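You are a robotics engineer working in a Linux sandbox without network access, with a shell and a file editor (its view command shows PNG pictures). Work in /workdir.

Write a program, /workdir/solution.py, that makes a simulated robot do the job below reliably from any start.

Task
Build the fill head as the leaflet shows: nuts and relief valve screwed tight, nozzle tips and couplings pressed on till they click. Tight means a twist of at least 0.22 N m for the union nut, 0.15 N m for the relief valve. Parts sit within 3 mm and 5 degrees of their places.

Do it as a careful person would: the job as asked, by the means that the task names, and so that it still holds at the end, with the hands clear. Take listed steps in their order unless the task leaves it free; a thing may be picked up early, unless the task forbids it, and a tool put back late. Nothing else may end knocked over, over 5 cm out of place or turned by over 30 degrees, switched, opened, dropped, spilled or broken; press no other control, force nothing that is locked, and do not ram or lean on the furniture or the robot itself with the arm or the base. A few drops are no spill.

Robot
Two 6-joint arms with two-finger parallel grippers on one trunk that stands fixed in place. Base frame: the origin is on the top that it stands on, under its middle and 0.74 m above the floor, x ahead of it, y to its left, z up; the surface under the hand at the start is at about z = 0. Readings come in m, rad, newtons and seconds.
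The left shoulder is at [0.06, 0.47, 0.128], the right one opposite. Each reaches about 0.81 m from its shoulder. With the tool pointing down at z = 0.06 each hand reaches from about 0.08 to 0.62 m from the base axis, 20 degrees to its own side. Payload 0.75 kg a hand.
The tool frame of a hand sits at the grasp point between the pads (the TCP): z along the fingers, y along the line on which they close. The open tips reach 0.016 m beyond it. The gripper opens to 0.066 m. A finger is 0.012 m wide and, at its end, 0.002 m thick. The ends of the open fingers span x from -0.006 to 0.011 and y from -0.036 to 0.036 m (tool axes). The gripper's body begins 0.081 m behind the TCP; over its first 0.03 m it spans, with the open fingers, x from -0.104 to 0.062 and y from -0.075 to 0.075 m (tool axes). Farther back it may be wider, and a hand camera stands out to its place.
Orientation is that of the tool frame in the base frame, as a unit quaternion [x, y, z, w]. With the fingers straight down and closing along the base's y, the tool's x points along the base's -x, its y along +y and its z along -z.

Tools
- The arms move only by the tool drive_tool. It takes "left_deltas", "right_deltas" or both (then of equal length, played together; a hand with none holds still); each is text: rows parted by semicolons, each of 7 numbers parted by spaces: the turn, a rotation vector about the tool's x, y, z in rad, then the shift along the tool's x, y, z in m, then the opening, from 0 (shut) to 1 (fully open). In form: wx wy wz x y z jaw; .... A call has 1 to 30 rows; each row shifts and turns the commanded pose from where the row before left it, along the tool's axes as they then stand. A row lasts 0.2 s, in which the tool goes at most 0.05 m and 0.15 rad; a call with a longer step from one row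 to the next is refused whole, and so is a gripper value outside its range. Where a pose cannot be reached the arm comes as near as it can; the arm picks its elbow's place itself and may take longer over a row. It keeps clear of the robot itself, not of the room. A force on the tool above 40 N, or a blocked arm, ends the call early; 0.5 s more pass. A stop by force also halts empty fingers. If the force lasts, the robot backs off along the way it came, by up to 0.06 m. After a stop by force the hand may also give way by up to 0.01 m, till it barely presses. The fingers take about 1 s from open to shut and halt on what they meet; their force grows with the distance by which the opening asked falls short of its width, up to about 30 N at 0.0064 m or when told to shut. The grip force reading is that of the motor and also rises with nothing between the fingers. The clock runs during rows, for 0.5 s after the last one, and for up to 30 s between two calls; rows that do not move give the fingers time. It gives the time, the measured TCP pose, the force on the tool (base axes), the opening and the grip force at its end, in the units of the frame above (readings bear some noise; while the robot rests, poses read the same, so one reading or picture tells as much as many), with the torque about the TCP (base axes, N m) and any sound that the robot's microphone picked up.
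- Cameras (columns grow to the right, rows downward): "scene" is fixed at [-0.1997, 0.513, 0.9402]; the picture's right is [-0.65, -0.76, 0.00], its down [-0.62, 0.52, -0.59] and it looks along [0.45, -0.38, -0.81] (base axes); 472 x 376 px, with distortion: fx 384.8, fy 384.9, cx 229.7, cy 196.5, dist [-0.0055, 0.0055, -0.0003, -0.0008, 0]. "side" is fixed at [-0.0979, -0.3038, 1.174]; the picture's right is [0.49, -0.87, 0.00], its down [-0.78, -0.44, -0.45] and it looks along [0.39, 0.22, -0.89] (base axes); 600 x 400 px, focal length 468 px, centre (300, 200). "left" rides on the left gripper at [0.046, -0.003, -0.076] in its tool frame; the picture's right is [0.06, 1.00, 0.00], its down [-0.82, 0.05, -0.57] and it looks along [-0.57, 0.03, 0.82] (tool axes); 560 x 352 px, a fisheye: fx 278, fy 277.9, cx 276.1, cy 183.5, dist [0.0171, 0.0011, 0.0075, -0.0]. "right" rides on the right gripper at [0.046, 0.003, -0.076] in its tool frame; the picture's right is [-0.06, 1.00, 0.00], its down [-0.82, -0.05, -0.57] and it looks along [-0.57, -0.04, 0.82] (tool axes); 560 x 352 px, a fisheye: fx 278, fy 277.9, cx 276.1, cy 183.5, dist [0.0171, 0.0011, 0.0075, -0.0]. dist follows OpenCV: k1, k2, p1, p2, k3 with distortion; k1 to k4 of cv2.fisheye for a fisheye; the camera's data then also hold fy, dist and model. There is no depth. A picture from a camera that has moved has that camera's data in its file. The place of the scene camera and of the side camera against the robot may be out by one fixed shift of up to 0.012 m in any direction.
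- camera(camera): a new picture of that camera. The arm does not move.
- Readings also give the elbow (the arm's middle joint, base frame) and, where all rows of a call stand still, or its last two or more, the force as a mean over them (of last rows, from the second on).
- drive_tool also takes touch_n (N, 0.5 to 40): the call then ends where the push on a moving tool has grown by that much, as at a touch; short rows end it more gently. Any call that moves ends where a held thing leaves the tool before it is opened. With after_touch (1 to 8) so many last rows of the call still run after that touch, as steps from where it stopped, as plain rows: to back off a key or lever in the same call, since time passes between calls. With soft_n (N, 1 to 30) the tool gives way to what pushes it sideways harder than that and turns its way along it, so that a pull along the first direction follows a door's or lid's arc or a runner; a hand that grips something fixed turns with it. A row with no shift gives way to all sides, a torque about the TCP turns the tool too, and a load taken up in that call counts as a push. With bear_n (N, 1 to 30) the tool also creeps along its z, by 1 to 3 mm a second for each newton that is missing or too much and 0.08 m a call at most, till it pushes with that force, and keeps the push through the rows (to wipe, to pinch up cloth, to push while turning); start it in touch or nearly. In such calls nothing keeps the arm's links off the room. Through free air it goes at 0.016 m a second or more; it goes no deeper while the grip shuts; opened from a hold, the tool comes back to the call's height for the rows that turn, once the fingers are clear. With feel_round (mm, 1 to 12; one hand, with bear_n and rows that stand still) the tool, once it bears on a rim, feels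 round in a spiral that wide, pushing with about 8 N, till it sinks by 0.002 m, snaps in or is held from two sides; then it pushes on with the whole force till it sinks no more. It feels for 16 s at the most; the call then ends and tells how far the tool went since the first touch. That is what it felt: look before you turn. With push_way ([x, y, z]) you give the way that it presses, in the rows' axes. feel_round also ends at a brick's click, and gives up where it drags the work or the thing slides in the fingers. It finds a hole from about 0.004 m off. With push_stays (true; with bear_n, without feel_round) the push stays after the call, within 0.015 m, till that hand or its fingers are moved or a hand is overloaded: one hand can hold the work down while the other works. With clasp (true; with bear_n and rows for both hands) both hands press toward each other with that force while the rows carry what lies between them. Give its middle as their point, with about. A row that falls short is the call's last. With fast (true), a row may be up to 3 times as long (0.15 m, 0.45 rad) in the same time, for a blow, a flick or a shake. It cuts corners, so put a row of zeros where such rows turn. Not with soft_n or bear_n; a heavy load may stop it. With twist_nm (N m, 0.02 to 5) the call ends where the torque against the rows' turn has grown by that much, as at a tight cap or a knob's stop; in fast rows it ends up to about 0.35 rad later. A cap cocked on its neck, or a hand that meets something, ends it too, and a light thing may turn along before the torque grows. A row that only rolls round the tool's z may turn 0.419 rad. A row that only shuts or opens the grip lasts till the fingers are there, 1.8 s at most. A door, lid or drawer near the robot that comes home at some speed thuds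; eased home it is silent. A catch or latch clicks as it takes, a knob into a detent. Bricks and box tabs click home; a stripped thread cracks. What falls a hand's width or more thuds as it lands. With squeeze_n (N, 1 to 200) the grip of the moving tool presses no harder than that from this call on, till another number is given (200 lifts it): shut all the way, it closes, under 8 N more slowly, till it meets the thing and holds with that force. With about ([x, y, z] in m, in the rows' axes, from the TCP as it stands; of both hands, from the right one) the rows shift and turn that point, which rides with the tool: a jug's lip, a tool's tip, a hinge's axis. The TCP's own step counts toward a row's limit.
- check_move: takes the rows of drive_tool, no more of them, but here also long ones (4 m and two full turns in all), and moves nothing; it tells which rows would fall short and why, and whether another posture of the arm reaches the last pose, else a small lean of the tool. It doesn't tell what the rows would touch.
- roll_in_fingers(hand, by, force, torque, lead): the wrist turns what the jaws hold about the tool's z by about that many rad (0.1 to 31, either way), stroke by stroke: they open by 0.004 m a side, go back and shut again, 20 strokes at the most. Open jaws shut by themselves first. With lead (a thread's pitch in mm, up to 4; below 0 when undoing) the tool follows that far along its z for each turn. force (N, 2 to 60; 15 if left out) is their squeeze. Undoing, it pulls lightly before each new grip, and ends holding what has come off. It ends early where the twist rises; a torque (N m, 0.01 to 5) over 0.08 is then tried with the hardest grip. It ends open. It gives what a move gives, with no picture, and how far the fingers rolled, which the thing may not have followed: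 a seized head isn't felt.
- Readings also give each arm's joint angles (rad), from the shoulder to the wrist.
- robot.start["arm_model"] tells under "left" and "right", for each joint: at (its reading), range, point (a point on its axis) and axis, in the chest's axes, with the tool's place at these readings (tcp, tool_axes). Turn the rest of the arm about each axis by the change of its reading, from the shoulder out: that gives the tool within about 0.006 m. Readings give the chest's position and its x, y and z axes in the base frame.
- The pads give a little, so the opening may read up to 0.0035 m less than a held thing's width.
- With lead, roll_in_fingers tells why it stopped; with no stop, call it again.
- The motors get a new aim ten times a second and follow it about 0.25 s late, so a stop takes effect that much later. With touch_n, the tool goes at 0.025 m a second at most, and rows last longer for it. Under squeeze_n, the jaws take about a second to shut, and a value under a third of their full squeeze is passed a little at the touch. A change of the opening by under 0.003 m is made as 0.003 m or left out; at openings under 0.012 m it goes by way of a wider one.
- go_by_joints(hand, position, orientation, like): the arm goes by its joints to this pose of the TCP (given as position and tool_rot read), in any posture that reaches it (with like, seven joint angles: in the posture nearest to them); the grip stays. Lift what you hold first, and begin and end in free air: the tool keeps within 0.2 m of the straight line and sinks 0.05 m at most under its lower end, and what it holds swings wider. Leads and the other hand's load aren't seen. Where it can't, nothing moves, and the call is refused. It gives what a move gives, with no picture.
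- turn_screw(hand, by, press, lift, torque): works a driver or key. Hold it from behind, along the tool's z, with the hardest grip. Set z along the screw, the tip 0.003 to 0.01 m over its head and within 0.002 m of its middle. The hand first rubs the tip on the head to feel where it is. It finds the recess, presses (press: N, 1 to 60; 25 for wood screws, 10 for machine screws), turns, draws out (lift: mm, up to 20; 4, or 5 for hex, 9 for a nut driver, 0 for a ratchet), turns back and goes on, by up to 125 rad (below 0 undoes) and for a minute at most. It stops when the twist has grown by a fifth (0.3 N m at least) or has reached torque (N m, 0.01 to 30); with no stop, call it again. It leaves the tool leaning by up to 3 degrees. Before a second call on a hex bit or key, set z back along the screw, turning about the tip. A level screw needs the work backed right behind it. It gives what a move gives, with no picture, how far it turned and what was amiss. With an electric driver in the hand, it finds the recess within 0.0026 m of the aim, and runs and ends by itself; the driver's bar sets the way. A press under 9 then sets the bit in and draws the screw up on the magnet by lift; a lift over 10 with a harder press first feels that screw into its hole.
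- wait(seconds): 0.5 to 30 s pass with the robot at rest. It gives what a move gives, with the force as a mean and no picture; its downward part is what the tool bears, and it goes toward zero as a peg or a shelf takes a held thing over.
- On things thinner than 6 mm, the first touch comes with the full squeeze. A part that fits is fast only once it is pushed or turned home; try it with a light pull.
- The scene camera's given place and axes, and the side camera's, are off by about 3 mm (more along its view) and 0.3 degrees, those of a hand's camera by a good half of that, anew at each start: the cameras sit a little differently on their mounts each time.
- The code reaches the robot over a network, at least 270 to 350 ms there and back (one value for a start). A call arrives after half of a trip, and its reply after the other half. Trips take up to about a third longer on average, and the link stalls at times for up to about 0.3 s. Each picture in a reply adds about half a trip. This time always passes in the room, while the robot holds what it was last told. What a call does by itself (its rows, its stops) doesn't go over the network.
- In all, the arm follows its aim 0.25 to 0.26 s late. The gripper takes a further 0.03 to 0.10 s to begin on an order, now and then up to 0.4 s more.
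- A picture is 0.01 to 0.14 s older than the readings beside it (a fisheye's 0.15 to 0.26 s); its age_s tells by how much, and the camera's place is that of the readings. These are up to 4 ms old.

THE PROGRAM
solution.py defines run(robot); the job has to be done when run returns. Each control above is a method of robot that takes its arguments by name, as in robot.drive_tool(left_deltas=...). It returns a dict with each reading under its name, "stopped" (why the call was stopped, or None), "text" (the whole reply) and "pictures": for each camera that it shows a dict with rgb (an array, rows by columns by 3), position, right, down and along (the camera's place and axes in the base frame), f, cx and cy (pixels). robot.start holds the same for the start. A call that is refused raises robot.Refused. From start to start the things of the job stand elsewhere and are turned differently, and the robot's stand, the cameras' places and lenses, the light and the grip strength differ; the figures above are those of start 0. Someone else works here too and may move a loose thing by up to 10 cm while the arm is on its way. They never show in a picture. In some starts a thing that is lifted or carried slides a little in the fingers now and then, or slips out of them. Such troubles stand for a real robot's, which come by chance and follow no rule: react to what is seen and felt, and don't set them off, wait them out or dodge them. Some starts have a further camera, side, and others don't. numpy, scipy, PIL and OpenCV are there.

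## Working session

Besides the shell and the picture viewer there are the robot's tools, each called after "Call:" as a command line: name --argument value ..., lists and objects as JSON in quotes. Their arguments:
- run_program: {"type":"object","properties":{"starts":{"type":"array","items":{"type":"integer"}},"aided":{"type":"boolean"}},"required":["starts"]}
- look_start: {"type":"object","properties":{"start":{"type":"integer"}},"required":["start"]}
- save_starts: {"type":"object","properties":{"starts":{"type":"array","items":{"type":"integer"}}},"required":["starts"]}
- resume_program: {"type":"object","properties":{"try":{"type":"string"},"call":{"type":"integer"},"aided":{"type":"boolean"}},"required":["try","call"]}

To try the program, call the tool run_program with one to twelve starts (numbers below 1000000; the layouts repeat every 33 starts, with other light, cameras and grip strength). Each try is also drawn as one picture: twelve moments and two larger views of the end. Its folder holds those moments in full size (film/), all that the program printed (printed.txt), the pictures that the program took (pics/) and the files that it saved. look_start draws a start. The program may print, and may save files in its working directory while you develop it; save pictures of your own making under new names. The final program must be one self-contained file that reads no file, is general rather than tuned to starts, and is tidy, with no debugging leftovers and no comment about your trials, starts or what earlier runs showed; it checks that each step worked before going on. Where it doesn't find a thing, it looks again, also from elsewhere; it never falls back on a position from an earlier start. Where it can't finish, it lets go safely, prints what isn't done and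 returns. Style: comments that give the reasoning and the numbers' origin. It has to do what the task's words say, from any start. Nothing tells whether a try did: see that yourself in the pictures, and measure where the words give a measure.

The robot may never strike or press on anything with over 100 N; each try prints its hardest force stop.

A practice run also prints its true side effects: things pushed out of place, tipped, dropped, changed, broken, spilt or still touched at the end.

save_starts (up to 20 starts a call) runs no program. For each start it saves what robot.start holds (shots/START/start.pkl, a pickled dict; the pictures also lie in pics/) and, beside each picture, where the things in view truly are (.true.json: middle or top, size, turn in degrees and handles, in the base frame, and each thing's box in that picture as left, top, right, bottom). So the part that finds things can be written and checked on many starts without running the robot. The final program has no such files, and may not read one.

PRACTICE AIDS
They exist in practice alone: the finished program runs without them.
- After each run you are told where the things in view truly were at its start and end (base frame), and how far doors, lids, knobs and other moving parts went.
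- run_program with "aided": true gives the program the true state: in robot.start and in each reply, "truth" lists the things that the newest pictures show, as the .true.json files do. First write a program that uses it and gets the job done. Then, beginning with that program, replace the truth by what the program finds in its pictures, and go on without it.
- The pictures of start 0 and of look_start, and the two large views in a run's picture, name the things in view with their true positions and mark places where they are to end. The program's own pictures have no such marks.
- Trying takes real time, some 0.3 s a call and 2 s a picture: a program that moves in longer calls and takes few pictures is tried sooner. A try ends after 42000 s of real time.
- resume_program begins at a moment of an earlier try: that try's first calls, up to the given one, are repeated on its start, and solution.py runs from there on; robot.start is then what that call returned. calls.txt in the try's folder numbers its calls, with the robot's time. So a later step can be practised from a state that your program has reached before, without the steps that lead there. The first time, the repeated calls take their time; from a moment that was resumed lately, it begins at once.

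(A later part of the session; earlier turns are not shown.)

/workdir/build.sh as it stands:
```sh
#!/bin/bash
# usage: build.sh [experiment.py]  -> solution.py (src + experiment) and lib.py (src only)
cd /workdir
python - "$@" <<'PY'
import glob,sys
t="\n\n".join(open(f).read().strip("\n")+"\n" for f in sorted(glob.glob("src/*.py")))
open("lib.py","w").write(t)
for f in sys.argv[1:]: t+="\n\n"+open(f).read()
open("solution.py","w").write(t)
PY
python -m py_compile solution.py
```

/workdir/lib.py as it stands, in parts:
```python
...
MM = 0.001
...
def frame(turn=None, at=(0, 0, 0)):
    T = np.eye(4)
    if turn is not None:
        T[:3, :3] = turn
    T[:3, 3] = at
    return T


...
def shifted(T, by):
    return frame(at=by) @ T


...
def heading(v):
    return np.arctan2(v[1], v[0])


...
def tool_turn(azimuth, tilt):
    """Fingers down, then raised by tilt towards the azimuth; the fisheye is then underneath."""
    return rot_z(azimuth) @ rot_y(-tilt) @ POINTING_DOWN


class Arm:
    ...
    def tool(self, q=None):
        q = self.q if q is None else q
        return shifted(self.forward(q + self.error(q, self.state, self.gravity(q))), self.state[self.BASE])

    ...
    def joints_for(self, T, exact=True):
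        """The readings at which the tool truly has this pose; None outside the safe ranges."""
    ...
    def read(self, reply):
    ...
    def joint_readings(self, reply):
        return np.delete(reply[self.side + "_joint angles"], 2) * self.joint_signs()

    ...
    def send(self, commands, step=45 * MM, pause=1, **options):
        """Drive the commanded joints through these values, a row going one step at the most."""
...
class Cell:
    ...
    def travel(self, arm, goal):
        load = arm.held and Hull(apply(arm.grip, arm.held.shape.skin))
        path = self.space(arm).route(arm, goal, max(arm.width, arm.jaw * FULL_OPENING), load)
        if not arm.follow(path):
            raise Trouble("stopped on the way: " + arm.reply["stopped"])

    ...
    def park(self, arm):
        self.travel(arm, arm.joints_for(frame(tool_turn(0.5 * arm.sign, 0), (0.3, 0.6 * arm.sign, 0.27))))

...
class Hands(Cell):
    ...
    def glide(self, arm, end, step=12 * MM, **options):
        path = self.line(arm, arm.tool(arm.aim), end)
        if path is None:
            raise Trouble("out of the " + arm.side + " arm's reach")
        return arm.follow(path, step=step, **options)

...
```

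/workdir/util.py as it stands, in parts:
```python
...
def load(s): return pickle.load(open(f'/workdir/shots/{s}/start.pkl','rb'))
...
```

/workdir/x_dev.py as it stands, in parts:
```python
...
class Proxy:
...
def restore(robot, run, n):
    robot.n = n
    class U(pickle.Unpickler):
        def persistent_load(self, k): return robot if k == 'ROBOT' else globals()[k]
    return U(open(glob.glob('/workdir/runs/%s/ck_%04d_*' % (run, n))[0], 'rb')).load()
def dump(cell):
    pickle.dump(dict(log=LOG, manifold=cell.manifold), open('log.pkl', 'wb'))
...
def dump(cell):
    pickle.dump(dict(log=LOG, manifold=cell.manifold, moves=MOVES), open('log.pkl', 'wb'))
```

```bash
cd /workdir && cat src/50*.py src/60*.py x_dev.py x_h.py x_base.py x_e.py dv.py sv.py
```

```text
# --------------------------------------------------------------------------
# The work cell: what stands where, and looking at it.
# --------------------------------------------------------------------------

# The line of sight (tool axes) through the middle of the picture's part above the fingers.
SIGHT = unit(np.array([-0.3, 0, 0.95]))


def table_tint(view):
    """The tint of the bare table, which fills most of a picture taken from high up."""
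    tint = view.tint()[(view.free > 0) & (view.rgb[..., 1] > 40)]
    tint = tint[tint[:, 1] > -0.1]
    return np.median(tint[tint[:, 0] > np.percentile(tint[:, 0], 90) - 0.1], 0)


class Cell:
    def __init__(self, robot):
        self.robot = robot
        self.arms = [Arm(robot, "left"), Arm(robot, "right")]
        self.manifold = None
        self.plate, self.parts, self.rack = [], [], []
        # Until the table has been surveyed, tubes may stand anywhere and the leaflet anywhere behind.
        self.floor = 0.135
        self.leaflet = [Body(Box((0, -550, 0), (10, 550, 270)), frame(at=0.5 * X))]

    def bodies(self, without=()):
        stand = [Body(ARM_BASE, frame(at=(arm.shoulder + arm.state[arm.BASE]) * [1, 1, 0])) for arm in self.arms]
        return [b for b in [Body(POLE, frame())] + stand + self.plate + self.rack + self.leaflet + self.parts
                if b not in without]

    def other(self, arm):
        return self.arms[arm is self.arms[0]]

    def space(self, arm, without=()):
        upper, fore, _, tool = self.other(arm).links(self.other(arm).q)
        limbs = [Body(shape, pose) for shape, pose in zip(LIMBS, (upper, fore, tool))]
        return Space(self.bodies([arm.held, *without]) + limbs, self.floor)

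    def travel(self, arm, goal):
        load = arm.held and Hull(apply(arm.grip, arm.held.shape.skin))
        path = self.space(arm).route(arm, goal, max(arm.width, arm.jaw * FULL_OPENING), load)
        if not arm.follow(path):
            raise Trouble("stopped on the way: " + arm.reply["stopped"])

    def viewpoint(self, arm, target, azimuth, tilt, distance):
        """The joints at which the hand camera has the target in the free part of its picture."""
        turn = tool_turn(azimuth, tilt)
        return arm.joints_for(frame(turn, target - turn @ (distance * SIGHT + arm.given_mount[:3, 3])), False)

    # ---- the manifold, and the arms' errors

    def find_manifold(self, view):
        """Its place in a plan of the picture: a grey rectangle of its size with table beside it."""
        step = 4 * MM
        x, y = np.meshgrid(np.arange(0.1, 0.48, step), np.arange(-0.45, 0.45, step), indexing="ij")
        uv = view.pixels(np.stack([x, y, 0 * x + PLATE_TOP], -1))
        grey = sample(view.foreign().astype(np.float32), uv) * (sample(view.rgb, uv)[..., 0] > 55)
        vote = ((2 * grey - 1) * view.shows(uv)).astype(np.float32)
        size = np.round((PLATE.high - PLATE.low)[1::-1] / step).astype(int)
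        inner, outer = (cv2.boxFilter(vote, -1, tuple(size + k), normalize=False) for k in (0, 12))
        score = (2 * inner - outer) / size.prod()
        best = np.unravel_index(score.argmax(), score.shape)
        return frame(at=(x[best], y[best], 0)) if score[best] > 0.85 else None

    def sight_manifold(self, arm, view=None):
        """Take a picture and correct the arm's model by where the manifold shows in it."""
        view = view or arm.look()
        sensitivity = arm.sensitivity(self.manifold)
        covariance = sensitivity @ arm.covariance @ sensitivity.T + spread(*[3e-4] * 3, *[0.1 * MM] * 3)
        in_front = [b for b in self.bodies(self.plate[:6] + self.leaflet) if norm(b.pose[:2, 3] - self.manifold[:2, 3]) < 0.3]
        fit = Fit(view, invert(view.pose) @ self.manifold, covariance, unhidden(manifold_edges, self.manifold, in_front))
        view.fixed = fit.matched >= 25 and fit.share > 0.6 and fit.surprise() < 5
        if view.fixed:
            arm.learn(sensitivity, fit)
            view.pose, view.mount = arm.tool() @ arm.mount(), arm.mount()
        view.fit = fit
        return view

    def place_manifold(self, pose):
        self.manifold = pose
        pieces = [(PLATE, 0 * Z), (BRACKETS, 0 * Z), *((PORT, place) for place in PORT_PLACES),
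                  (POST, BEER_PLACE), (STUD, STUD_PLACE), (POST, GAS_PLACE)]
        self.plate = [Body(shape, shifted(pose, place)) for shape, place in pieces]

    def calibrate(self, arm):
        """Look at the manifold from high up in postures that differ as much as they can."""
        rng, space, first = np.random.default_rng(0), self.space(arm), self.manifold is None
        if first:
            # The manifold is put where the first picture has it; the base's place takes up the error.
            arm.covariance[arm.BASE, arm.BASE] += spread(0.03, 0.03, 0)
        postures = []
        while len(postures) < 60:
            target = (0.3 * X if first else self.manifold[:3, 3]) + [0, rng.uniform(-0.05, 0.15) * arm.sign, PLATE_TOP]
            q = self.viewpoint(arm, target, rng.uniform(-np.pi, np.pi), rng.uniform(-0.7, 0.7), rng.uniform(0.2, 0.34))
            if q is not None and abs(q[5]) < 2.2 and abs(q[3]) < 1.3 and space.gap(arm, q, FULL_OPENING) >= space.FAR:
                postures.append(q)
        postures.sort(key=lambda q: -(arm.forward(q) @ arm.given_mount)[2, 3] + 0.3 * arm.forward(q)[2, 2])
        done, tints, mounted = [], [], False
        while len(done) < 7:
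            if len(postures) < 44:
                raise Trouble("the " + arm.side + " hand's camera doesn't make out the manifold")
            q = postures.pop(0)
            self.travel(arm, q)
            view = arm.look()
            mounted = mounted or arm.learn_mount(view)
            tints.append(table_tint(view))
            arm.table_tint = view.table_tint = np.median(tints, 0)
            if self.manifold is None and (pose := self.find_manifold(view)) is not None:
                self.place_manifold(pose)
            if self.manifold is not None and self.sight_manifold(arm, view).fixed:
                done.append(q)
                postures.sort(key=lambda p: -norm((p - np.array(done)) * [2, 1, 1, 1, 1, 0.4]).min())
        # Put the room's origin back where the robot has its own, as well as the arms so far tell.
        calibrated = [arm] if first else self.arms
        error = np.mean([each.state[each.BASE] for each in calibrated], 0) * [1, 1, 0]
        for each in calibrated:
            each.state[each.BASE] -= error
        self.place_manifold(shifted(self.manifold, -error))

    def park(self, arm):
        self.travel(arm, arm.joints_for(frame(tool_turn(0.5 * arm.sign, 0), (0.3, 0.6 * arm.sign, 0.27))))

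    def survey_postures(self, arm):
        """High over the arm's half of the table, with the camera turned all ways."""
        stations = [(0.24, 0.20), (0.38, 0.16), (0.42, 0.36), (0.41, 0.56), (0.28, 0.62), (0.28, 0.40)]
        for k, (x, y) in enumerate(stations):
            at = np.array([x, y * arm.sign, 0.23])
            for roll in (-2.1, 0, 2.1)[::(-1) ** k]:
                for tilt in (-0.15, 0, 0.15):
                    q = arm.joints_for(frame(tool_turn(heading(at - arm.shoulder) + roll, tilt), at))
                    if q is not None:
                        yield q
                        break

    # ---- the loose things

    def survey(self):
        views = []
        for arm in self.arms:
            for q in self.survey_postures(arm):
                self.travel(arm, q)
                views.append(self.sight_manifold(arm))
            self.park(arm)
        self.take_stock(views)
        self.floor = 0.0

    def take_stock(self, views):
        known = self.bodies(self.parts + self.rack + self.leaflet)
        plan = Plan(views, known)
        for blob in plan.blobs():
            pose, length, width = plan.rectangle(blob)
            if 0.39 < length < 0.48 and 0.5 < pose[0, 3] < 0.8 and width > 0.08:
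                turn = rot_z((heading(pose[:3, 1]) + np.pi / 2) % np.pi - np.pi / 2)
                foot = frame(turn, pose[:3, 3] - turn[:, 0] * width / 2)
                self.leaflet = [Body(LEAFLET_FOOT, foot), Body(LEAFLET, foot @ frame(rot_y(LEAFLET_LEAN)))]
            elif not plan.apart(blob):
                continue
            elif abs(length - 0.195) < 0.02 and abs(width - 0.067) < 0.015 and blob.sum() * plan.STEP ** 2 > 0.8 * length * width:
                rack = Body(RACK, pose)
                rack.clarity = refine(rack, pose[:3, 3], lambda eye: block_edges(RACK, eye), best_views(views, pose[:3, 3], 3), known, 3 * MM, 0.03)
                self.rack = [rack]
                self.parts += [Part(TUBE, frame(at=apply(rack.pose, place)), "racked") for place in RACK_PLACES]
            elif length < 0.13 and (part := identify(plan, blob, KINDS[1:], views, known)):
                self.parts.append(part)
# --------------------------------------------------------------------------
# Taking parts up and setting them down.
# --------------------------------------------------------------------------

def grip_pose(height, lean, depth):
    """A part's pose in the tool, held at this height of its axis and this far past the TCP.

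    At lean 0 its axis points back at the wrist; a lean above 0 turns its top to the fisheye.
    """
    turn = rot_y(np.pi - lean)
    return frame(turn, np.array([3 * MM, 0, depth]) - height * turn[:, 2])


class Hands(Cell):
    def line(self, arm, start, end):
        """The joints along a straight move of the tool; None if some of it is out of reach."""
        move = to_twist(invert(start) @ end)
        count = 1 + int(norm(move[3:]) / (20 * MM) + norm(move[:3]) / 0.2)
        path = [arm.joints_for(start @ from_twist(move * (k + 1) / count)) for k in range(count)]
        return None if any(q is None for q in path) else path

    def glide(self, arm, end, step=12 * MM, **options):
        path = self.line(arm, arm.tool(arm.aim), end)
        if path is None:
            raise Trouble("out of the " + arm.side + " arm's reach")
        return arm.follow(path, step=step, **options)

    def sight_held(self, arm, view, shift=1.5 * MM, lean=0.05):
        """Fit the held part in the picture; the pads leave it free to slide and swing between them."""
        kind, camera = arm.held.shape, invert(view.mount)
        fingers = [Body(hull, frame()) for hull in hand_hulls(round(arm.width / MM) + 2)[:2]]
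        carry = carry_over(invert(arm.grip) @ frame(at=8 * MM * Z))
        covariance = carry @ spread(0.015, lean, 0.015, shift, 0.4 * MM, shift) @ carry.T
        return Fit(view, camera @ arm.grip, covariance, unhidden(kind.edges, arm.grip, fingers, 0.3 * MM), view.lit)
import pickle, time, os, glob, traceback
np.set_printoptions(linewidth=200, suppress=True, precision=2)
LOG = []
def keep(view, arm, tag, **more):
    LOG.append(dict(tag=tag, side=arm.side, png=cv2.imencode('.png', view.rgb.astype(np.uint8))[1], pose=view.pose, mount=view.mount,
                    width=arm.width, focal=view.focal, centre=view.centre, bend=view.bend, q=arm.q, n=arm.robot.n, tint=getattr(arm, 'table_tint', None), **more))
class Proxy:
    def __init__(self, robot, n=0): self.r, self.n, self.start, self.Refused = robot, n, robot.start, robot.Refused
    def __getattr__(self, name):
        f = getattr(self.r, name)
        def call(**k):
            self.n += 1
            return f(**k)
        return call
def checkpoint(cell, tag):
    names = {id(v): k for k, v in globals().items() if isinstance(v, (type, Turned, Box, Hull)) or type(v).__name__ == 'Kind'}
    class P(pickle.Pickler):
        def persistent_id(self, o): return 'ROBOT' if isinstance(o, Proxy) else names.get(id(o))
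    with open('ck_%04d_%s.pkl' % (cell.robot.n, tag), 'wb') as f: P(f).dump(cell)
def restore(robot, run, n):
    robot.n = n
    class U(pickle.Unpickler):
        def persistent_load(self, k): return robot if k == 'ROBOT' else globals()[k]
    return U(open(glob.glob('/workdir/runs/%s/ck_%04d_*' % (run, n))[0], 'rb')).load()
def dump(cell):
    pickle.dump(dict(log=LOG, manifold=cell.manifold), open('log.pkl', 'wb'))
MOVES = []
_send = Arm.send
def _logged_send(self, commands, **k):
    q0, c0 = self.q, self.command; ok = _send(self, commands, **k)
    MOVES.append(dict(side=self.side, q0=q0, c0=c0, q=self.q, c=self.command, aim=self.aim, d=self.direction, n=self.robot.n, F=self.force, w=self.width, ok=ok)); return ok
Arm.send = _logged_send
def dump(cell):
    pickle.dump(dict(log=LOG, manifold=cell.manifold, moves=MOVES), open('log.pkl', 'wb'))
def show(arm, tag, T=None):
    r = arm.reply; s = arm.side; t = arm.tool()
    extra = ''
    if T is not None: extra = 'miss %s rot %s' % (np.round((t[:3, 3] - T[:3, 3]) * 1e3, 1), np.round(np.degrees(to_twist(t @ invert(T))[:3]), 1))
    txt = [l for l in r['text'].split('\n') if not l.startswith(('t:', 'left_', 'right_', 'chest', 'left joints', 'right joints'))]
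    print(tag, 'z %.1f' % (t[2, 3] * 1e3), extra, 'w %.1f gf %.0f F %s' % (arm.width * 1e3, arm.grip_force, np.round(arm.force)), ' '.join(txt)[:400])
def best_spin(cell, arm, at, grip, width, rise, without, prefer=None):
    sp = cell.space(arm, without); best = None
    for a in np.arange(0, 6.28, np.pi / 12):
        T = frame(rot_z(a), at) @ invert(grip); qs = [arm.joints_for(shifted(T, h * Z)) for h in (0, rise / 2, rise)]
        if any(q is None for q in qs): continue
        g = min(sp.gap(arm, q, width) for q in qs); c = min(g, 0.012) * 200 - abs(qs[0][5] - (prefer or 0)) - abs(qs[0][3])
        if best is None or c > best[0]: best = (c, T, g, qs[0])
    if best is None: raise Trouble('no spin')
    print('spin gap %.1f' % (best[2] * 1e3), best[3]); return best[1]
def held_fit(cell, arm, v, tag, **k):
    f = cell.sight_held(arm, v, **k)
    if f.matched:
        g = v.mount @ f.pose
        print(' held', f.matched, '%.2f' % f.share, 'foot', (g[:3, 3] - arm.grip[:3, 3]) * 1e3, 'axis', np.degrees(g[:3, 2] - arm.grip[:3, 2]))
        if f.share > 0.5: arm.grip = g
    keep(v, arm, tag, samples=getattr(f, 'samples', None), grip=arm.grip)
def xpick(cell, arm, part, grip, T, opening, rise, **close):
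    arm.set_jaw(opening); cell.travel(arm, arm.joints_for(shifted(T, rise * Z)))
    v = cell.sight_manifold(arm); keep(v, arm, 'prepick')
    if part.state == 'loose':
        m = part.middle(); q = refine(part, m, part.shape.edges, [v], cell.bodies(), 2 * MM, 0.03); print(' relook %.2f' % q, (part.middle() - m) * 1e3); T = shifted(T, (part.middle() - m) * [1, 1, 0])
    cell.glide(arm, T); show(arm, 'down', T); arm.home_in(T); show(arm, 'homed', T)
    arm.set_jaw(0, **close); show(arm, 'shut', T)
    arm.held, arm.grip, part.state = part, invert(arm.tool()) @ T @ grip, 'held'; arm.grip[1, 3] = 0
    cell.glide(arm, shifted(T, rise * Z)); show(arm, 'lifted')
    held_fit(cell, arm, cell.sight_manifold(arm), 'held')
def hover(cell, arm, goal, h, tag):
    """bring the held part's foot h over goal with two looks"""
    for k in range(2):
        T = shifted(goal, h * Z) @ invert(arm.grip); cell.glide(arm, T); p = arm.tool()[:3, 3]
        v = cell.sight_manifold(arm); print(' manif', v.fit.matched, '%.2f' % v.fit.share, (arm.tool()[:3, 3] - p) * 1e3); held_fit(cell, arm, v, tag)
    T = shifted(goal, h * Z) @ invert(arm.grip); arm.home_in(T, arm.grip[:3, 3]); print(' foot miss', -arm.miss(T, arm.grip[:3, 3]) * 1e3)
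def steps(cell, arm, goal, hs, **k):
    for h in hs:
        T = shifted(goal, h * MM * Z) @ invert(arm.grip); ok = cell.glide(arm, T, step=5 * MM, **k); show(arm, 'h%+.0f' % h, T)
        if not ok or -arm.miss(T, [0, 0, 0])[2] > 0.012: break
def observe(cell, arm, p, az, tilt, d):
    cell.travel(arm, cell.viewpoint(arm, p, az, tilt, d))
def run(robot):
    robot = Proxy(robot); cell = Hands(robot); L, R = cell.arms
    try:
        for arm in cell.arms: arm.synchronise()
        cell.park(R)
        for arm in cell.arms:
            cell.calibrate(arm); cell.park(arm)
        cell.survey(); checkpoint(cell, 'survey'); print(robot.n, cell.manifold[:3, 3] * 1e3)
        for i, p in enumerate(cell.parts): print(i, p.shape.name, p.middle() * 1e3, round(np.degrees(heading(p.pose[:3, 2]))), round(getattr(p, 'clarity', 0), 2), round(p.shade, 2))
    finally:
        dump(cell)
def run(robot):
    robot = Proxy(robot); cell = restore(robot, '012_start0', 137); L, R = cell.arms; M = cell.manifold[:3, 3]; P = cell.parts
    np.set_printoptions(precision=1)
    try:
        cell.park(R)
        for p in ((0.46, 0.30, 0.03), (0.36, -0.02, 0.12)):
            q = L.joints_for(frame(tool_turn(heading(p - L.shoulder), 0), p)); T = L.tool(q)
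            cell.travel(L, L.joints_for(shifted(T, 0.04 * Z))); cell.glide(L, T)
            def s(t): print(t, 'q-aim', (L.q - q) * 1e3, 'c-q', (L.command - L.q) * 1e3, 'tcp', (L.tool() - T)[:3, 3] * 1e3)
            s('glide'); L.send([], pause=5); s('wait ')
            for k in range(3): L.home_in(T, tries=1, within=0); s('home ')
            # hysteresis loops of each big joint
            c0 = L.command.copy()
            for j, amp in ((1, 0.04), (2, 0.03)):
                out = []
                for a in np.r_[np.arange(1, 9), np.arange(7, -9, -1), np.arange(-7, 1)] / 8:
                    L.send([c0 + amp * a * np.eye(6)[j]]); out.append('%d:%.0f' % ((L.command - q)[j] * 1e3, (L.q - q)[j] * 1e3))
                print(j, ' '.join(out))
            cell.glide(L, shifted(T, 0.04 * Z))
    except Trouble: traceback.print_exc()
    finally: dump(cell)
from lib import *
import pickle,util,time,sys
np.set_printoptions(linewidth=200,suppress=True,precision=2)
def mkview(e):
    rgb=cv2.imdecode(e['png'],1)
    v=View(dict(rgb=rgb,f=e['focal'][0],fy=e['focal'][1],cx=e['centre'][0],cy=e['centre'][1],dist=e['bend'][:-1][::-1]),e['pose'],e['mount'],e['width'],e.get('tint'))
    v.e=e; return v
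def dots(im,uv,c,r=0,k=1):
    for p in uv:
        p=(int(round((p[0]+.5)*k-.5)),int(round((p[1]+.5)*k-.5))); cv2.circle(im,p,r,c,-1)
    return im
def rect(v,o,ex,ey,xr,yr,k=6,ticks=True):
    """picture resampled on the plane o+x*ex+y*ey (mm ranges), k px/mm, y up"""
    x,y=np.meshgrid(np.arange(xr[0],xr[1],1/k),np.arange(yr[1],yr[0],-1/k))
    uv=v.pixels(o+(x[...,None]*ex+y[...,None]*ey)*1e-3).astype(np.float32)
    im=np.clip(cv2.remap(v.rgb,uv,None,cv2.INTER_CUBIC),0,255).astype(np.uint8)
    if ticks:
        for a in range(-200,200,5):
            for b in range(-200,200,5):
                u,w=int((a-xr[0])*k),int((yr[1]-b)*k)
                if 0<=u<im.shape[1]-1 and 0<=w<im.shape[0]-1: im[w:w+2,u:u+2]=(255,0,255) if a%10 or b%10 else (255,255,0) if a and b else (255,0,0)
    return im
# usage: sv.py run [first last] [crop] -> v/m.png of the logged views
from dv import *
L=pickle.load(open('runs/'+sys.argv[1]+'/log.pkl','rb'))['log']; idx=eval(sys.argv[2]) if len(sys.argv)>2 else range(len(L))
x0,x1,y0,y1,k=eval(sys.argv[3]) if len(sys.argv)>3 else (80,480,0,260,1); ims=[]
for i in idx:
    e=L[i]; im=cv2.resize(cv2.imdecode(e['png'],1),None,fx=k,fy=k,interpolation=cv2.INTER_CUBIC)
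    if e.get('samples') is not None:
        S=e['samples']; dots(im,S[S[:,2]>0,:2],(0,255,0),0+(k>1),k); dots(im,S[S[:,2]==0,:2],(255,0,0),0+(k>1),k)
    im=np.ascontiguousarray(im[int(y0*k):int(y1*k),int(x0*k):int(x1*k)]); cv2.putText(im,'%d %s'%(i,e['tag']),(3,14),0,.5,(255,255,0),1); ims.append(im)
util.save('m',util.grid(ims,min(len(ims),max(1,1650//ims[0].shape[1]))))
```

View /workdir/start0/pics/000_side.png

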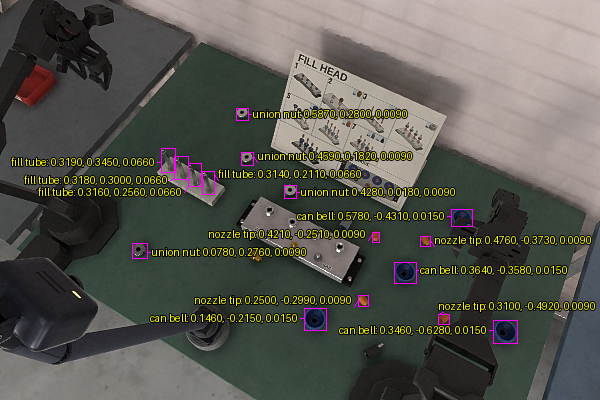

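```bash
cd /workdir && cat runs/014_start0/printed.txt | head -30; python - <<'E'
import pickle,numpy as np
np.set_printoptions(linewidth=200,suppress=True,precision=1)
M=pickle.load(open('runs/014_start0/log.pkl','rb'))['moves']
for m in M[:14]: print(m['side'][0],'dc',(m['c']-m['c0'])*1e3,'dq',(m['q']-m['q0'])*1e3,'c-q',(m['c']-m['q'])*1e3)
E
```

```text
glide q-aim [  2.4   4.9 -14.8  -1.1  11.    2.1] c-q [ -0.2  -8.   14.8  -1.2 -15.6  -4.9] tcp [ 2.6 -0.2  1.7]
wait  q-aim [  1.    4.2 -10.5   1.1   7.9  -0.5] c-q [  1.2  -7.3  10.5  -3.4 -12.5  -2.3] tcp [ 1.8 -0.1  0.9]
home  q-aim [ 1.3  6.5  1.3 -1.9 -2.7 -1.1] c-q [ -3.5 -46.5   9.3  -1.5  -9.7  -1.7] tcp [-0.4  0.4 -3.2]
home  q-aim [ -3.8   1.  -11.1   6.4   8.7   0.5] c-q [  0.3 -47.4  -3.9  -3.7  -6.7   2.3] tcp [ 1.6 -1.3  2.5]
home  q-aim [ 1.4 -4.5 -7.1 -0.3  0.6  3. ] c-q [  0.8 -42.9   7.1  -2.   -5.2  -0.2] tcp [ 2.8 -0.5  3.9]
1 -42:-5 -37:-4 -32:-5 -27:-7 -22:-7 -17:-7 -12:-6 -7:-6 -12:-5 -17:-5 -22:-5 -27:-5 -32:-5 -37:-5 -42:-6 -47:-7 -52:-12 -57:-15 -62:-17 -67:-24 -72:-30 -77:-31 -82:-39 -87:-48 -82:-48 -77:-49 -72:-49 -67:-50 -62:-50 -57:-49 -52:-50 -47:-44
2 3:6 7:11 11:11 15:15 18:19 22:21 26:26 30:30 26:30 22:30 18:29 15:28 11:25 7:22 3:20 0:13 -3:12 -7:7 -11:2 -14:-4 -18:-7 -22:-10 -26:-13 -29:-16 -26:-18 -22:-19 -18:-18 -14:-12 -11:-10 -7:-8 -3:-3 0:-1
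Traceback (most recent call last):
  File "solution.py", line 1312, in run
    s('glide'); L.send([], pause=5); s('wait ')
    ~^^^^^^^^^
  File "solution.py", line 1311, in s
    def s(t): print(t, 'q-aim', (L.q - q) * 1e3, 'c-q', (L.command - L.q) * 1e3, 'tcp', (L.tool() - T)[:3, 3] * 1e3)
                                 ~~~~^~~
TypeError: unsupported operand type(s) for -: 'float' and 'NoneType'
r dc [-1487.7  -205.    141.3  -109.2   491.7   232.6] dq [-1490.1  -177.    122.   -102.5   493.2   228.5] c-q [  1.8 -27.8   5.6   0.1  -4.6  -0.2]
l dc [ 619.3 -247.5  783.2    5.6 -489.8  -23.4] dq [ 618.9 -245.4  757.9    2.6 -477.5  -21.9] c-q [ 1.4 -7.  10.5  0.2 -7.1 -3.5]
l dc [  -0.    57.9   53.9   -5.1 -111.9   -0. ] dq [   1.6   58.9   49.5   -3.8 -103.5    1.3] c-q [ -0.2  -8.   14.8  -1.2 -15.6  -4.9]
l dc [0. 0. 0. 0. 0. 0.] dq [-1.4 -0.7  4.3  2.2 -3.1 -2.6] c-q [  1.2  -7.3  10.5  -3.4 -12.5  -2.3]
l dc [ -4.4 -36.8  10.5  -1.1  -7.9   0. ] dq [  0.3   2.3  11.8  -3.  -10.6  -0.6] c-q [ -3.5 -46.5   9.3  -1.5  -9.7  -1.7]
l dc [ -1.3  -6.5 -25.5   6.1  14.5   5.6] dq [ -5.1  -5.6 -12.3   8.3  11.5   1.6] c-q [  0.3 -47.4  -3.9  -3.7  -6.7   2.3]
l dc [ 5.7 -1.  15.  -5.  -6.6  0. ] dq [ 5.3 -5.5  3.9 -6.7 -8.1  2.4] c-q [  0.8 -42.9   7.1  -2.   -5.2  -0.2]
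l dc [0. 5. 0. 0. 0. 0.] dq [ 0.  -0.8  1.   0.  -0.2  0. ] c-q [  0.7 -37.1   6.2  -2.   -5.   -0.2]
l dc [0. 5. 0. 0. 0. 0.] dq [ 0.1  0.9  1.5  0.1 -2.4  0. ] c-q [  0.6 -33.    4.6  -2.1  -2.6  -0.2]
l dc [0. 5. 0. 0. 0. 0.] dq [ 0.  -0.6  1.1  0.  -0.4  0. ] c-q [  0.6 -27.4   3.5  -2.1  -2.1  -0.2]
l dc [0. 5. 0. 0. 0. 0.] dq [-0.7 -1.5  2.6 -0.5  0.9  1.5] c-q [  1.3 -20.8   1.   -1.6  -3.   -1.7]
l dc [0. 5. 0. 0. 0. 0.] dq [ 0.2 -0.1  0.2  0.  -0.1  0.2] c-q [  1.1 -15.7   0.8  -1.6  -3.   -1.9]
l dc [0. 5. 0. 0. 0. 0.] dq [ 0.2  0.2  1.2 -0.5  0.6  0.4] c-q [  0.9 -10.9  -0.4  -1.1  -3.5  -2.3]
l dc [0. 5. 0. 0. 0. 0.] dq [ 1.1  0.4 -0.4 -2.2 -0.5  2.1] c-q [-0.1 -6.4 -0.   1.1 -3.  -4.4]
```

```bash
cd /workdir && python - <<'E'
import pickle,numpy as np
np.set_printoptions(linewidth=200,suppress=True,precision=1,formatter={'float':lambda x:'%6.1f'%x})
M=pickle.load(open('runs/014_start0/log.pkl','rb'))['moves']
for m in M[14:]: print('dc',((m['c']-m['c0'])*1e3)[1:3],'c-q',(m['c']-m['q'])*1e3, 'F',m['F'])
E
sed -n 136,146p runs/014_start0/calls.txt | cut -c1-250
```

```text
dc [   5.0    0.0] c-q [  -0.7   -1.7   -0.2    1.0   -2.5   -4.9] F [  -0.6   -1.1    2.9]
dc [  -5.0    0.0] c-q [  -0.6   -6.9   -1.0    1.0   -1.5   -4.7] F [  -4.5    1.3    1.6]
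dc [  -5.0    0.0] c-q [  -0.7  -12.4   -0.7   -0.7   -3.7   -6.1] F [   0.6   -0.5    1.8]
dc [  -5.0    0.0] c-q [  -0.7  -17.5   -0.8   -0.7   -3.4   -6.0] F [   0.7   -0.6   -0.1]
dc [  -5.0    0.0] c-q [   0.3  -22.2   -1.4   -2.4   -5.5   -4.2] F [   2.7   -0.9   -0.6]
dc [  -5.0    0.0] c-q [   0.4  -27.4   -0.6   -2.4   -6.1   -4.1] F [  -0.2    0.6   -1.1]
dc [  -5.0    0.0] c-q [   0.3  -32.5   -0.1   -2.4   -6.5   -4.2] F [   3.3   -2.0   -1.5]
dc [  -5.0    0.0] c-q [  -0.5  -36.9   -0.3    2.0   -6.0   -7.2] F [   3.8   -2.5   -2.8]
dc [  -5.0    0.0] c-q [  -0.5  -40.6   -0.8    1.5   -4.8   -7.0] F [   2.1    0.3   -4.5]
dc [  -5.0    0.0] c-q [   0.2  -40.9    1.1   -2.5   -4.2    1.8] F [   9.6   -3.9   -3.1]
dc [  -5.0    0.0] c-q [   0.4  -42.9   -0.1   -3.0   -4.1    2.3] F [   6.2   -2.1   -3.3]
dc [  -5.0    0.0] c-q [  -0.0  -45.4    1.1   -2.4   -9.7    1.4] F [   6.9   -3.5   -3.2]
dc [  -5.0    0.0] c-q [   0.6  -43.9   -1.3   -2.7   -3.7    4.1] F [   4.0   -1.1   -4.4]
dc [  -5.0    0.0] c-q [   0.2  -42.3   -2.7   -1.9   -2.6    3.3] F [   8.3   -3.3   -3.6]
dc [  -5.0    0.0] c-q [   0.0  -46.1   -0.5   -1.8   -6.0    3.0] F [   3.0   -0.9   -4.4]
dc [  -5.0    0.0] c-q [   0.9  -43.9   -0.8   -3.7   -5.1    4.6] F [   5.4   -2.4   -4.3]
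dc [  -5.0    0.0] c-q [   0.0  -39.1   -2.2   -1.7   -2.8    2.7] F [   9.3   -4.0   -1.5]
dc [   5.0    0.0] c-q [  -0.2  -34.8   -1.5   -1.7   -2.9    2.5] F [   5.7   -2.7   -2.2]
dc [   5.0    0.0] c-q [  -0.2  -28.8   -2.3   -1.7   -3.0    2.5] F [   5.2   -3.5   -1.7]
dc [   5.0    0.0] c-q [  -0.2  -23.7   -2.1   -1.7   -3.3    2.5] F [   3.4   -1.6   -1.6]
dc [   5.0    0.0] c-q [   0.0  -17.5   -4.0   -2.2   -0.6    3.0] F [   5.3   -1.8    0.8]
dc [   5.0    0.0] c-q [   0.1  -12.9   -3.7    0.5   -2.1   -0.2] F [   0.5   -0.7    1.2]
dc [   5.0    0.0] c-q [   0.2   -8.3   -3.9   -0.0    0.5    0.2] F [   3.4   -3.4    2.5]
dc [   5.0    0.0] c-q [  -0.3   -2.7   -5.6   -0.0    1.6   -0.2] F [  -0.2   -0.6    1.2]
dc [   5.0    0.0] c-q [  -0.3   -3.1   -4.9    0.2   -3.9   -0.4] F [  -5.8    2.0    1.0]
dc [   0.0    3.7] c-q [  -0.0   -2.6   -2.7   -0.3   -0.9    0.2] F [   2.3   -1.3    2.8]
dc [   0.0    3.8] c-q [  -0.3   -3.3   -3.1    0.1    2.0   -0.1] F [   3.4   -1.4    3.3]
dc [   0.0    3.7] c-q [  -0.5   -4.0    0.4    1.1   -0.9   -0.8] F [  -0.1   -0.8    1.8]
dc [   0.0    3.7] c-q [  -0.8   -4.2   -0.3    0.4   -2.5   -0.7] F [   2.5   -0.3    3.5]
dc [   0.0    3.8] c-q [  -0.4   -4.1    0.2    0.8   -1.3   -0.5] F [  -1.6    1.2    2.7]
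dc [   0.0    3.7] c-q [  -1.0   -4.6    1.8    1.8   -2.5   -1.5] F [   2.5   -1.3    3.0]
dc [   0.0    3.8] c-q [  -0.8   -6.2    0.0    0.4    0.1   -0.5] F [   3.6   -1.4    2.9]
dc [   0.0    3.7] c-q [  -1.0   -5.2    0.4    0.9    0.7   -0.9] F [  -0.1   -0.5    1.6]
dc [   0.0   -3.7] c-q [  -0.9   -5.5   -3.7    2.4   -4.6   -1.6] F [  -3.5    1.6    0.7]
dc [   0.0   -3.8] c-q [  -1.2   -5.7   -7.6   -0.3   -2.8   -0.5] F [  -2.6    1.6    1.3]
dc [   0.0   -3.7] c-q [  -1.0   -6.1  -10.7   -0.3   -3.0   -0.4] F [  -6.1    2.6    0.0]
dc [   0.0   -3.8] c-q [  -0.8   -6.2  -13.4   -1.3    0.0    0.3] F [  -3.8    1.9   -0.3]
dc [   0.0   -3.7] c-q [  -0.7   -6.3  -14.0   -1.8   -1.1    0.6] F [  -8.0    3.5   -0.8]
dc [   0.0   -3.7] c-q [  -0.9   -6.9  -14.8   -0.0   -1.1   -0.5] F [  -9.3    4.2   -1.7]
dc [   0.0   -3.8] c-q [  -0.5   -7.2  -15.9   -0.5   -1.5   -2.2] F [  -5.2    3.0    0.6]
dc [   0.0   -3.7] c-q [  -0.1   -7.9  -13.5   -1.4   -3.0   -1.5] F [  -8.0    5.0   -1.0]
dc [   0.0   -3.7] c-q [   0.4   -7.4  -16.0   -2.4   -1.0   -0.5] F [  -7.8    3.2   -0.4]
dc [   0.0   -3.8] c-q [   0.2   -8.1  -14.4   -1.1   -1.2   -1.4] F [  -8.3    3.6   -0.7]
dc [   0.0   -3.7] c-q [  -0.0   -9.0  -12.9   -1.5   -3.6   -1.2] F [  -7.1    3.0    0.1]
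dc [   0.0   -3.7] c-q [   0.5   -8.1  -11.1   -1.2   -1.8   -1.2] F [  -8.8    4.8   -1.2]
dc [   0.0   -3.8] c-q [  -0.1   -9.6  -11.3   -1.2   -3.8   -1.9] F [  -5.3    2.7    0.5]
dc [   0.0   -3.7] c-q [   0.3  -10.0  -12.5   -1.7   -4.0   -1.4] F [  -7.6    3.2   -1.0]
dc [   0.0   -3.8] c-q [   0.1   -8.5  -13.6   -0.9   -1.9   -2.0] F [  -7.8    3.6   -0.7]
dc [   0.0   -3.7] c-q [   0.6   -9.0  -13.6   -1.9   -1.2   -1.0] F [  -7.7    3.8   -1.3]
dc [   0.0    3.7] c-q [   0.6   -9.7   -8.1   -1.8   -2.3   -1.2] F [  -2.7    1.3    0.8]
dc [   0.0    3.8] c-q [   0.3  -10.7   -3.1   -2.3   -0.6   -1.1] F [   3.9   -2.1    1.6]
dc [   0.0    3.7] c-q [   0.2  -10.7   -0.4   -1.8   -1.4   -1.5] F [   2.7   -1.2    2.1]
dc [   0.0    3.8] c-q [  -0.2   -9.7   -3.0   -0.9    0.0   -2.2] F [   5.5   -2.5    1.2]
dc [   0.0    3.7] c-q [   0.6  -10.4   -1.1   -2.7    0.1   -0.5] F [   2.6   -1.0    0.8]
dc [   0.0    3.7] c-q [   0.1  -10.4    0.4   -2.2    0.4   -1.2] F [   4.7   -1.5    2.0]
dc [   0.0    3.8] c-q [  -0.3   -9.7   -0.7   -1.3    0.6   -1.9] F [   2.7   -1.4    1.2]
dc [   0.0    3.7] c-q [  -0.3  -10.5    0.7   -0.8    1.9   -2.1] F [   3.0   -1.3    1.6]
dc [ -50.1  -68.9] c-q [  -2.3  -40.9  -15.2    1.0    3.7   -2.9] F [  -0.7   -0.3   -5.5]
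dc [ -43.0  -71.7] c-q [  -2.1  -40.1  -14.9    2.7    0.7   -8.9] F [  -1.2    0.3   -5.9]
dc [  81.0   86.9] c-q [  -2.5    0.4   -0.9    1.3   -1.1   -4.4] F [   2.0   -0.8    3.7]
136 299.2 s camera
137 299.8 s camera
138 304.8 s drive_tool
139 308.3 s drive_tool
140 310.6 s drive_tool
141 312.4 s drive_tool
142 313.7 s drive_tool
143 315.0 s drive_tool
144 316.3 s drive_tool
145 317.5 s drive_tool
146 318.8 s drive_tool
```

```bash
cd /workdir && cat > x_e.py <<'E'
def run(robot):
    robot = Proxy(robot); cell = restore(robot, '012_start0', 137); L, R = cell.arms; M = cell.manifold[:3, 3]; P = cell.parts
    np.set_printoptions(precision=1, formatter={'float': lambda x: '%6.1f' % x})
    try:
        cell.park(R)
        p = np.array((0.46, 0.30, 0.05))
        q = L.joints_for(frame(tool_turn(heading(p - L.shoulder), 0), p)); T = L.tool(q)
        cell.travel(L, L.joints_for(shifted(T, 0.04 * Z)))
        def s(t): print(t, 'c-q', (L.command - L.q) * 1e3, 'c-j', (L.command - L.joint_readings(L.reply)) * 1e3, 't %.1f' % L.reply['t'])
        for rep, step in enumerate((12, 12, 3, 3)):
            s('up   ')
            cell.glide(L, T, step=step * MM); s('glide')
            for k in range(3):
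                if rep % 2: L.send([], pause=3); s('zero ')
                else: L.read(robot.wait(seconds=1)); s('wait ')
            L.read(robot.wait(seconds=5)); s('wait5')
            cell.glide(L, shifted(T, 0.04 * Z))
    except Trouble: traceback.print_exc()
    finally: dump(cell)
E
./build.sh x_dev.py x_h.py x_e.py
```

```text
(no output)
```

Call:
resume_program --try "012_start0" --call 137

```text
start 0: the program ran to its end; ended at 378 s after 26 calls; force stops 0; side effects: none; picture: runs/015_start0/film.png
truly, at the start (base frame, m): fill tube middle [0.319, 0.345, 0.066], turned -92.0 degrees; can bell middle [0.364, -0.358, 0.015], turned 137.0 degrees; fill tube middle [0.318, 0.3, 0.066], turned -92.0 degrees; can bell middle [0.578, -0.431, 0.015], turned -54.0 degrees; fill tube middle [0.316, 0.256, 0.066], turned -92.0 degrees; can bell middle [0.346, -0.628, 0.015], turned -25.0 degrees; fill tube middle [0.314, 0.211, 0.066], turned -92.0 degrees; can bell middle [0.146, -0.215, 0.015], turned 42.0 degrees; union nut middle [0.078, 0.276, 0.009], turned -59.0 degrees; nozzle tip middle [0.31, -0.492, 0.009], turned -25.0 degrees; union nut middle [0.428, 0.018, 0.009], turned -163.0 degrees; nozzle tip middle [0.421, -0.251, 0.009], turned -155.0 degrees; union nut middle [0.587, 0.28, 0.009], turned 36.0 degrees; nozzle tip middle [0.25, -0.299, 0.009], turned -113.0 degrees; union nut middle [0.459, 0.182, 0.009], turned -136.0 degrees; nozzle tip middle [0.476, -0.373, 0.009], turned -123.0 degrees
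truly, at the end (base frame, m): fill tube middle [0.319, 0.345, 0.066], turned -92.0 degrees; can bell middle [0.364, -0.358, 0.015], turned 137.0 degrees; fill tube middle [0.318, 0.3, 0.066], turned -92.0 degrees; can bell middle [0.578, -0.431, 0.015], turned -54.0 degrees; fill tube middle [0.316, 0.256, 0.066], turned -92.0 degrees; can bell middle [0.346, -0.628, 0.015], turned -25.0 degrees; fill tube middle [0.332, 0.025, 0.102], turned -93.0 degrees; can bell middle [0.146, -0.215, 0.015], turned 42.0 degrees; union nut middle [0.078, 0.276, 0.009], turned -59.0 degrees; nozzle tip middle [0.31, -0.492, 0.009], turned -25.0 degrees; union nut middle [0.428, 0.018, 0.009], turned -163.0 degrees; nozzle tip middle [0.421, -0.251, 0.009], turned -155.0 degrees; union nut middle [0.587, 0.28, 0.009], turned 36.0 degrees; nozzle tip middle [0.25, -0.299, 0.009], turned -113.0 degrees; union nut middle [0.459, 0.182, 0.009], turned -136.0 degrees; nozzle tip middle [0.476, -0.373, 0.009], turned -123.0 degrees
6    1.5   -8.0   -0.0] c-j [   0.8   -3.7    7.6   -0.5  -10.2   -0.7] t 310.6
wait  c-q [   0.8   -4.5    4.8   -0.2   -8.9    1.6] c-j [   0.8   -5.7    5.6   -0.5  -10.2   -0.7] t 312.4
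wait  c-q [   0.6   -6.2    4.5    0.3   -9.0    1.3] c-j [   0.8   -5.7    3.6   -0.5  -10.2   -0.7] t 314.3
wait  c-q [   0.2   -7.3    4.5    0.7   -9.7    0.6] c-j [   0.8   -5.7    3.6   -0.5   -9.2   -0.7] t 316.1
wait5 c-q [  -0.4   -8.4    3.5    1.2   -9.7   -0.1] c-j [  -1.2   -7.7    3.6    1.5   -9.2   -0.7] t 322.1
up    c-q [  -1.2  -45.1   -8.1    0.4   -1.5   -1.9] c-j [  -0.6  -44.4   -8.3   -0.4   -3.1   -3.3] t 324.5
glide c-q [   1.4   -3.4    5.5   -6.3   -4.1    5.6] c-j [   1.4   -3.7    5.6   -5.5   -5.2    3.7] t 327.1
zero  c-q [   1.3   -4.1    4.7   -5.8   -4.6    5.4] c-j [   1.4   -3.7    3.6   -5.5   -5.2    3.7] t 328.5
zero  c-q [   1.7   -4.5    3.1   -5.4   -4.6    5.6] c-j [   1.4   -3.7    3.6   -5.5   -5.2    3.7] t 329.9
zero  c-q [   1.6   -4.5    1.4   -5.4   -2.7    3.7] c-j [   1.4   -5.7    1.6   -5.5   -3.2    3.7] t 331.4
wait5 c-q [   1.5   -6.7   -0.1   -4.4   -3.1    5.1] c-j [   1.4   -5.7    0.6   -5.5   -2.2    3.7] t 337.3
up    c-q [   2.3  -44.0   -9.4   -2.6   -0.8    0.2] c-j [   0.8  -44.4   -8.3   -0.4   -3.1   -2.7] t 339.7
glide c-q [   0.5   -5.7    7.0   -3.3   -6.7    1.0] c-j [   0.8   -5.7    7.6   -3.5   -5.2   -1.3] t 345.3
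wait  c-q [   0.1   -6.8    6.2   -2.8   -6.6   -1.5] c-j [   0.8   -5.7    5.6   -3.5   -5.2   -1.3] t 347.1
wait  c-q [   0.3   -7.9    4.7   -3.4   -2.1   -1.0] c-j [   0.8   -7.7    3.6   -3.5   -2.2   -1.3] t 349.0
wait  c-q [  -0.3   -7.4    2.0   -3.4    0.1    0.5] c-j [   0.8   -7.7    1.6   -3.5   -2.2   -1.3] t 351.0
wait5 c-q [   0.0   -8.6   -0.5   -2.5   -0.1    0.5] c-j [   0.8   -8.7    0.6   -1.5   -0.2   -1.3] t 356.9
up    c-q [  -1.8  -48.0   -5.7   -2.2   -2.4   -2.1] c-j [  -2.6  -48.4   -4.3   -1.4   -5.1   -2.7] t 359.3
glide c-q [  -0.2   -1.6   -1.4   -2.7    4.0   -3.5] c-j [  -0.6   -1.7   -1.4   -1.5    3.8   -5.3] t 364.8
zero  c-q [  -0.5   -2.5   -1.9   -2.3    3.4   -4.0] c-j [  -0.6   -1.7   -1.4   -1.5    3.8   -5.3] t 366.2
zero  c-q [  -0.3   -2.8   -3.5   -2.2    5.3   -1.4] c-j [  -0.6   -1.7   -3.4   -1.5    3.8   -3.3] t 367.6
zero  c-q [  -0.6   -3.8   -3.1   -1.8    3.9   -1.9] c-j [  -0.6   -1.7   -3.4   -1.5    3.8   -3.3] t 369.1
wait5 c-q [   0.4   -4.5   -5.7   -3.5    4.9   -2.4] c-j [  -0.6   -3.7   -5.4   -1.5    3.8   -3.3] t 374.9
```

```bash
cd /workdir && cat > x_e.py <<'E'
def run(robot):
    robot = Proxy(robot); cell = restore(robot, '012_start0', 137); L, R = cell.arms; M = cell.manifold[:3, 3]; P = cell.parts
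    try:
        cell.park(R)
        p = np.array((0.46, 0.30, 0.05))
        q = L.joints_for(frame(tool_turn(heading(p - L.shoulder), 0), p)); T = L.tool(q)
        cell.travel(L, L.joints_for(shifted(T, 0.04 * Z)))
        for rep in range(14):
            cell.glide(L, T); cell.glide(L, shifted(T, 0.04 * Z))
        for rep in range(2):
            for k in range(20): cell.glide(L, shifted(T, (0.038 - 0.002 * k) * Z))
            cell.glide(L, shifted(T, 0.04 * Z))
        for rep in range(8):
            cell.travel(L, q + [0.2, -0.3, 0.1, 0.2, -0.1, 0.5]); cell.travel(L, L.joints_for(shifted(T, 0.04 * Z))); cell.glide(L, T)
    except Trouble: traceback.print_exc()
    finally: dump(cell); print(L.reply['left_tool_rot'], L.reply['left_position'], L.reply['text'][:600])
E
./build.sh x_dev.py x_h.py x_e.py
```

```text
(no output)
```

Call:
resume_program --try "012_start0" --call 137

```text
start 0: the program ran to its end; ended at 482 s after 96 calls; force stops 0; side effects: none; picture: runs/016_start0/film.png
truly, at the start (base frame, m): fill tube middle [0.319, 0.345, 0.066], turned -92.0 degrees; can bell middle [0.364, -0.358, 0.015], turned 137.0 degrees; fill tube middle [0.318, 0.3, 0.066], turned -92.0 degrees; can bell middle [0.578, -0.431, 0.015], turned -54.0 degrees; fill tube middle [0.316, 0.256, 0.066], turned -92.0 degrees; can bell middle [0.346, -0.628, 0.015], turned -25.0 degrees; fill tube middle [0.314, 0.211, 0.066], turned -92.0 degrees; can bell middle [0.146, -0.215, 0.015], turned 42.0 degrees; union nut middle [0.078, 0.276, 0.009], turned -59.0 degrees; nozzle tip middle [0.31, -0.492, 0.009], turned -25.0 degrees; union nut middle [0.428, 0.018, 0.009], turned -163.0 degrees; nozzle tip middle [0.421, -0.251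, 0.009], turned -155.0 degrees; union nut middle [0.587, 0.28, 0.009], turned 36.0 degrees; nozzle tip middle [0.25, -0.299, 0.009], turned -113.0 degrees; union nut middle [0.459, 0.182, 0.009], turned -136.0 degrees; nozzle tip middle [0.476, -0.373, 0.009], turned -123.0 degrees
truly, at the end (base frame, m): fill tube middle [0.319, 0.345, 0.066], turned -92.0 degrees; can bell middle [0.364, -0.358, 0.015], turned 137.0 degrees; fill tube middle [0.318, 0.3, 0.066], turned -92.0 degrees; can bell middle [0.578, -0.431, 0.015], turned -54.0 degrees; fill tube middle [0.316, 0.256, 0.066], turned -92.0 degrees; can bell middle [0.346, -0.628, 0.015], turned -25.0 degrees; fill tube middle [0.332, 0.025, 0.102], turned -93.0 degrees; can bell middle [0.146, -0.215, 0.015], turned 42.0 degrees; union nut middle [0.078, 0.276, 0.009], turned -59.0 degrees; nozzle tip middle [0.31, -0.492, 0.009], turned -25.0 degrees; union nut middle [0.428, 0.018, 0.009], turned -163.0 degrees; nozzle tip middle [0.421, -0.251, 0.009], turned -155.0 degrees; union nut middle [0.587, 0.28, 0.009], turned 36.0 degrees; nozzle tip middle [0.25, -0.299, 0.009], turned -113.0 degrees; union nut middle [0.459, 0.182, 0.009], turned -136.0 degrees; nozzle tip middle [0.476, -0.373, 0.009], turned -123.0 degrees
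[0.192, 0.981, 0.02, -0.002] [0.4612, 0.3041, 0.0518] t: 481.7
left_position: [0.4612, 0.3041, 0.0518]
left_tool_rot: [0.192, 0.981, 0.02, -0.002]
left_force: [1.6, 0.2, 4.5]
left_moment: [0.1, 0.22, 0.03]
left_gripper_width: 0.0296
left_grip_force: 0.1
left_joint angles: [0.408, 0.384, 0.0, 1.642, -0.042, 1.129, 0.04]
left_elbow: [0.2141, 0.4029, 0.384]
right_position: [0.2983, -0.6024, 0.2737]
right_tool_rot: [0.27, 0.963, 0.006, 0.022]
right_force: [-0.5, -0.2, 0.5]
right_moment: [-0.02, 0.01, 0.04]
right_gripper_width: 0.0661
right_grip_force: 0.0
right_joint angles: [-0.524, -0.302, 0.0, 1.737, 0.023, 1.669, 0.024]
right_elbow: [0.0319, -0.4
```

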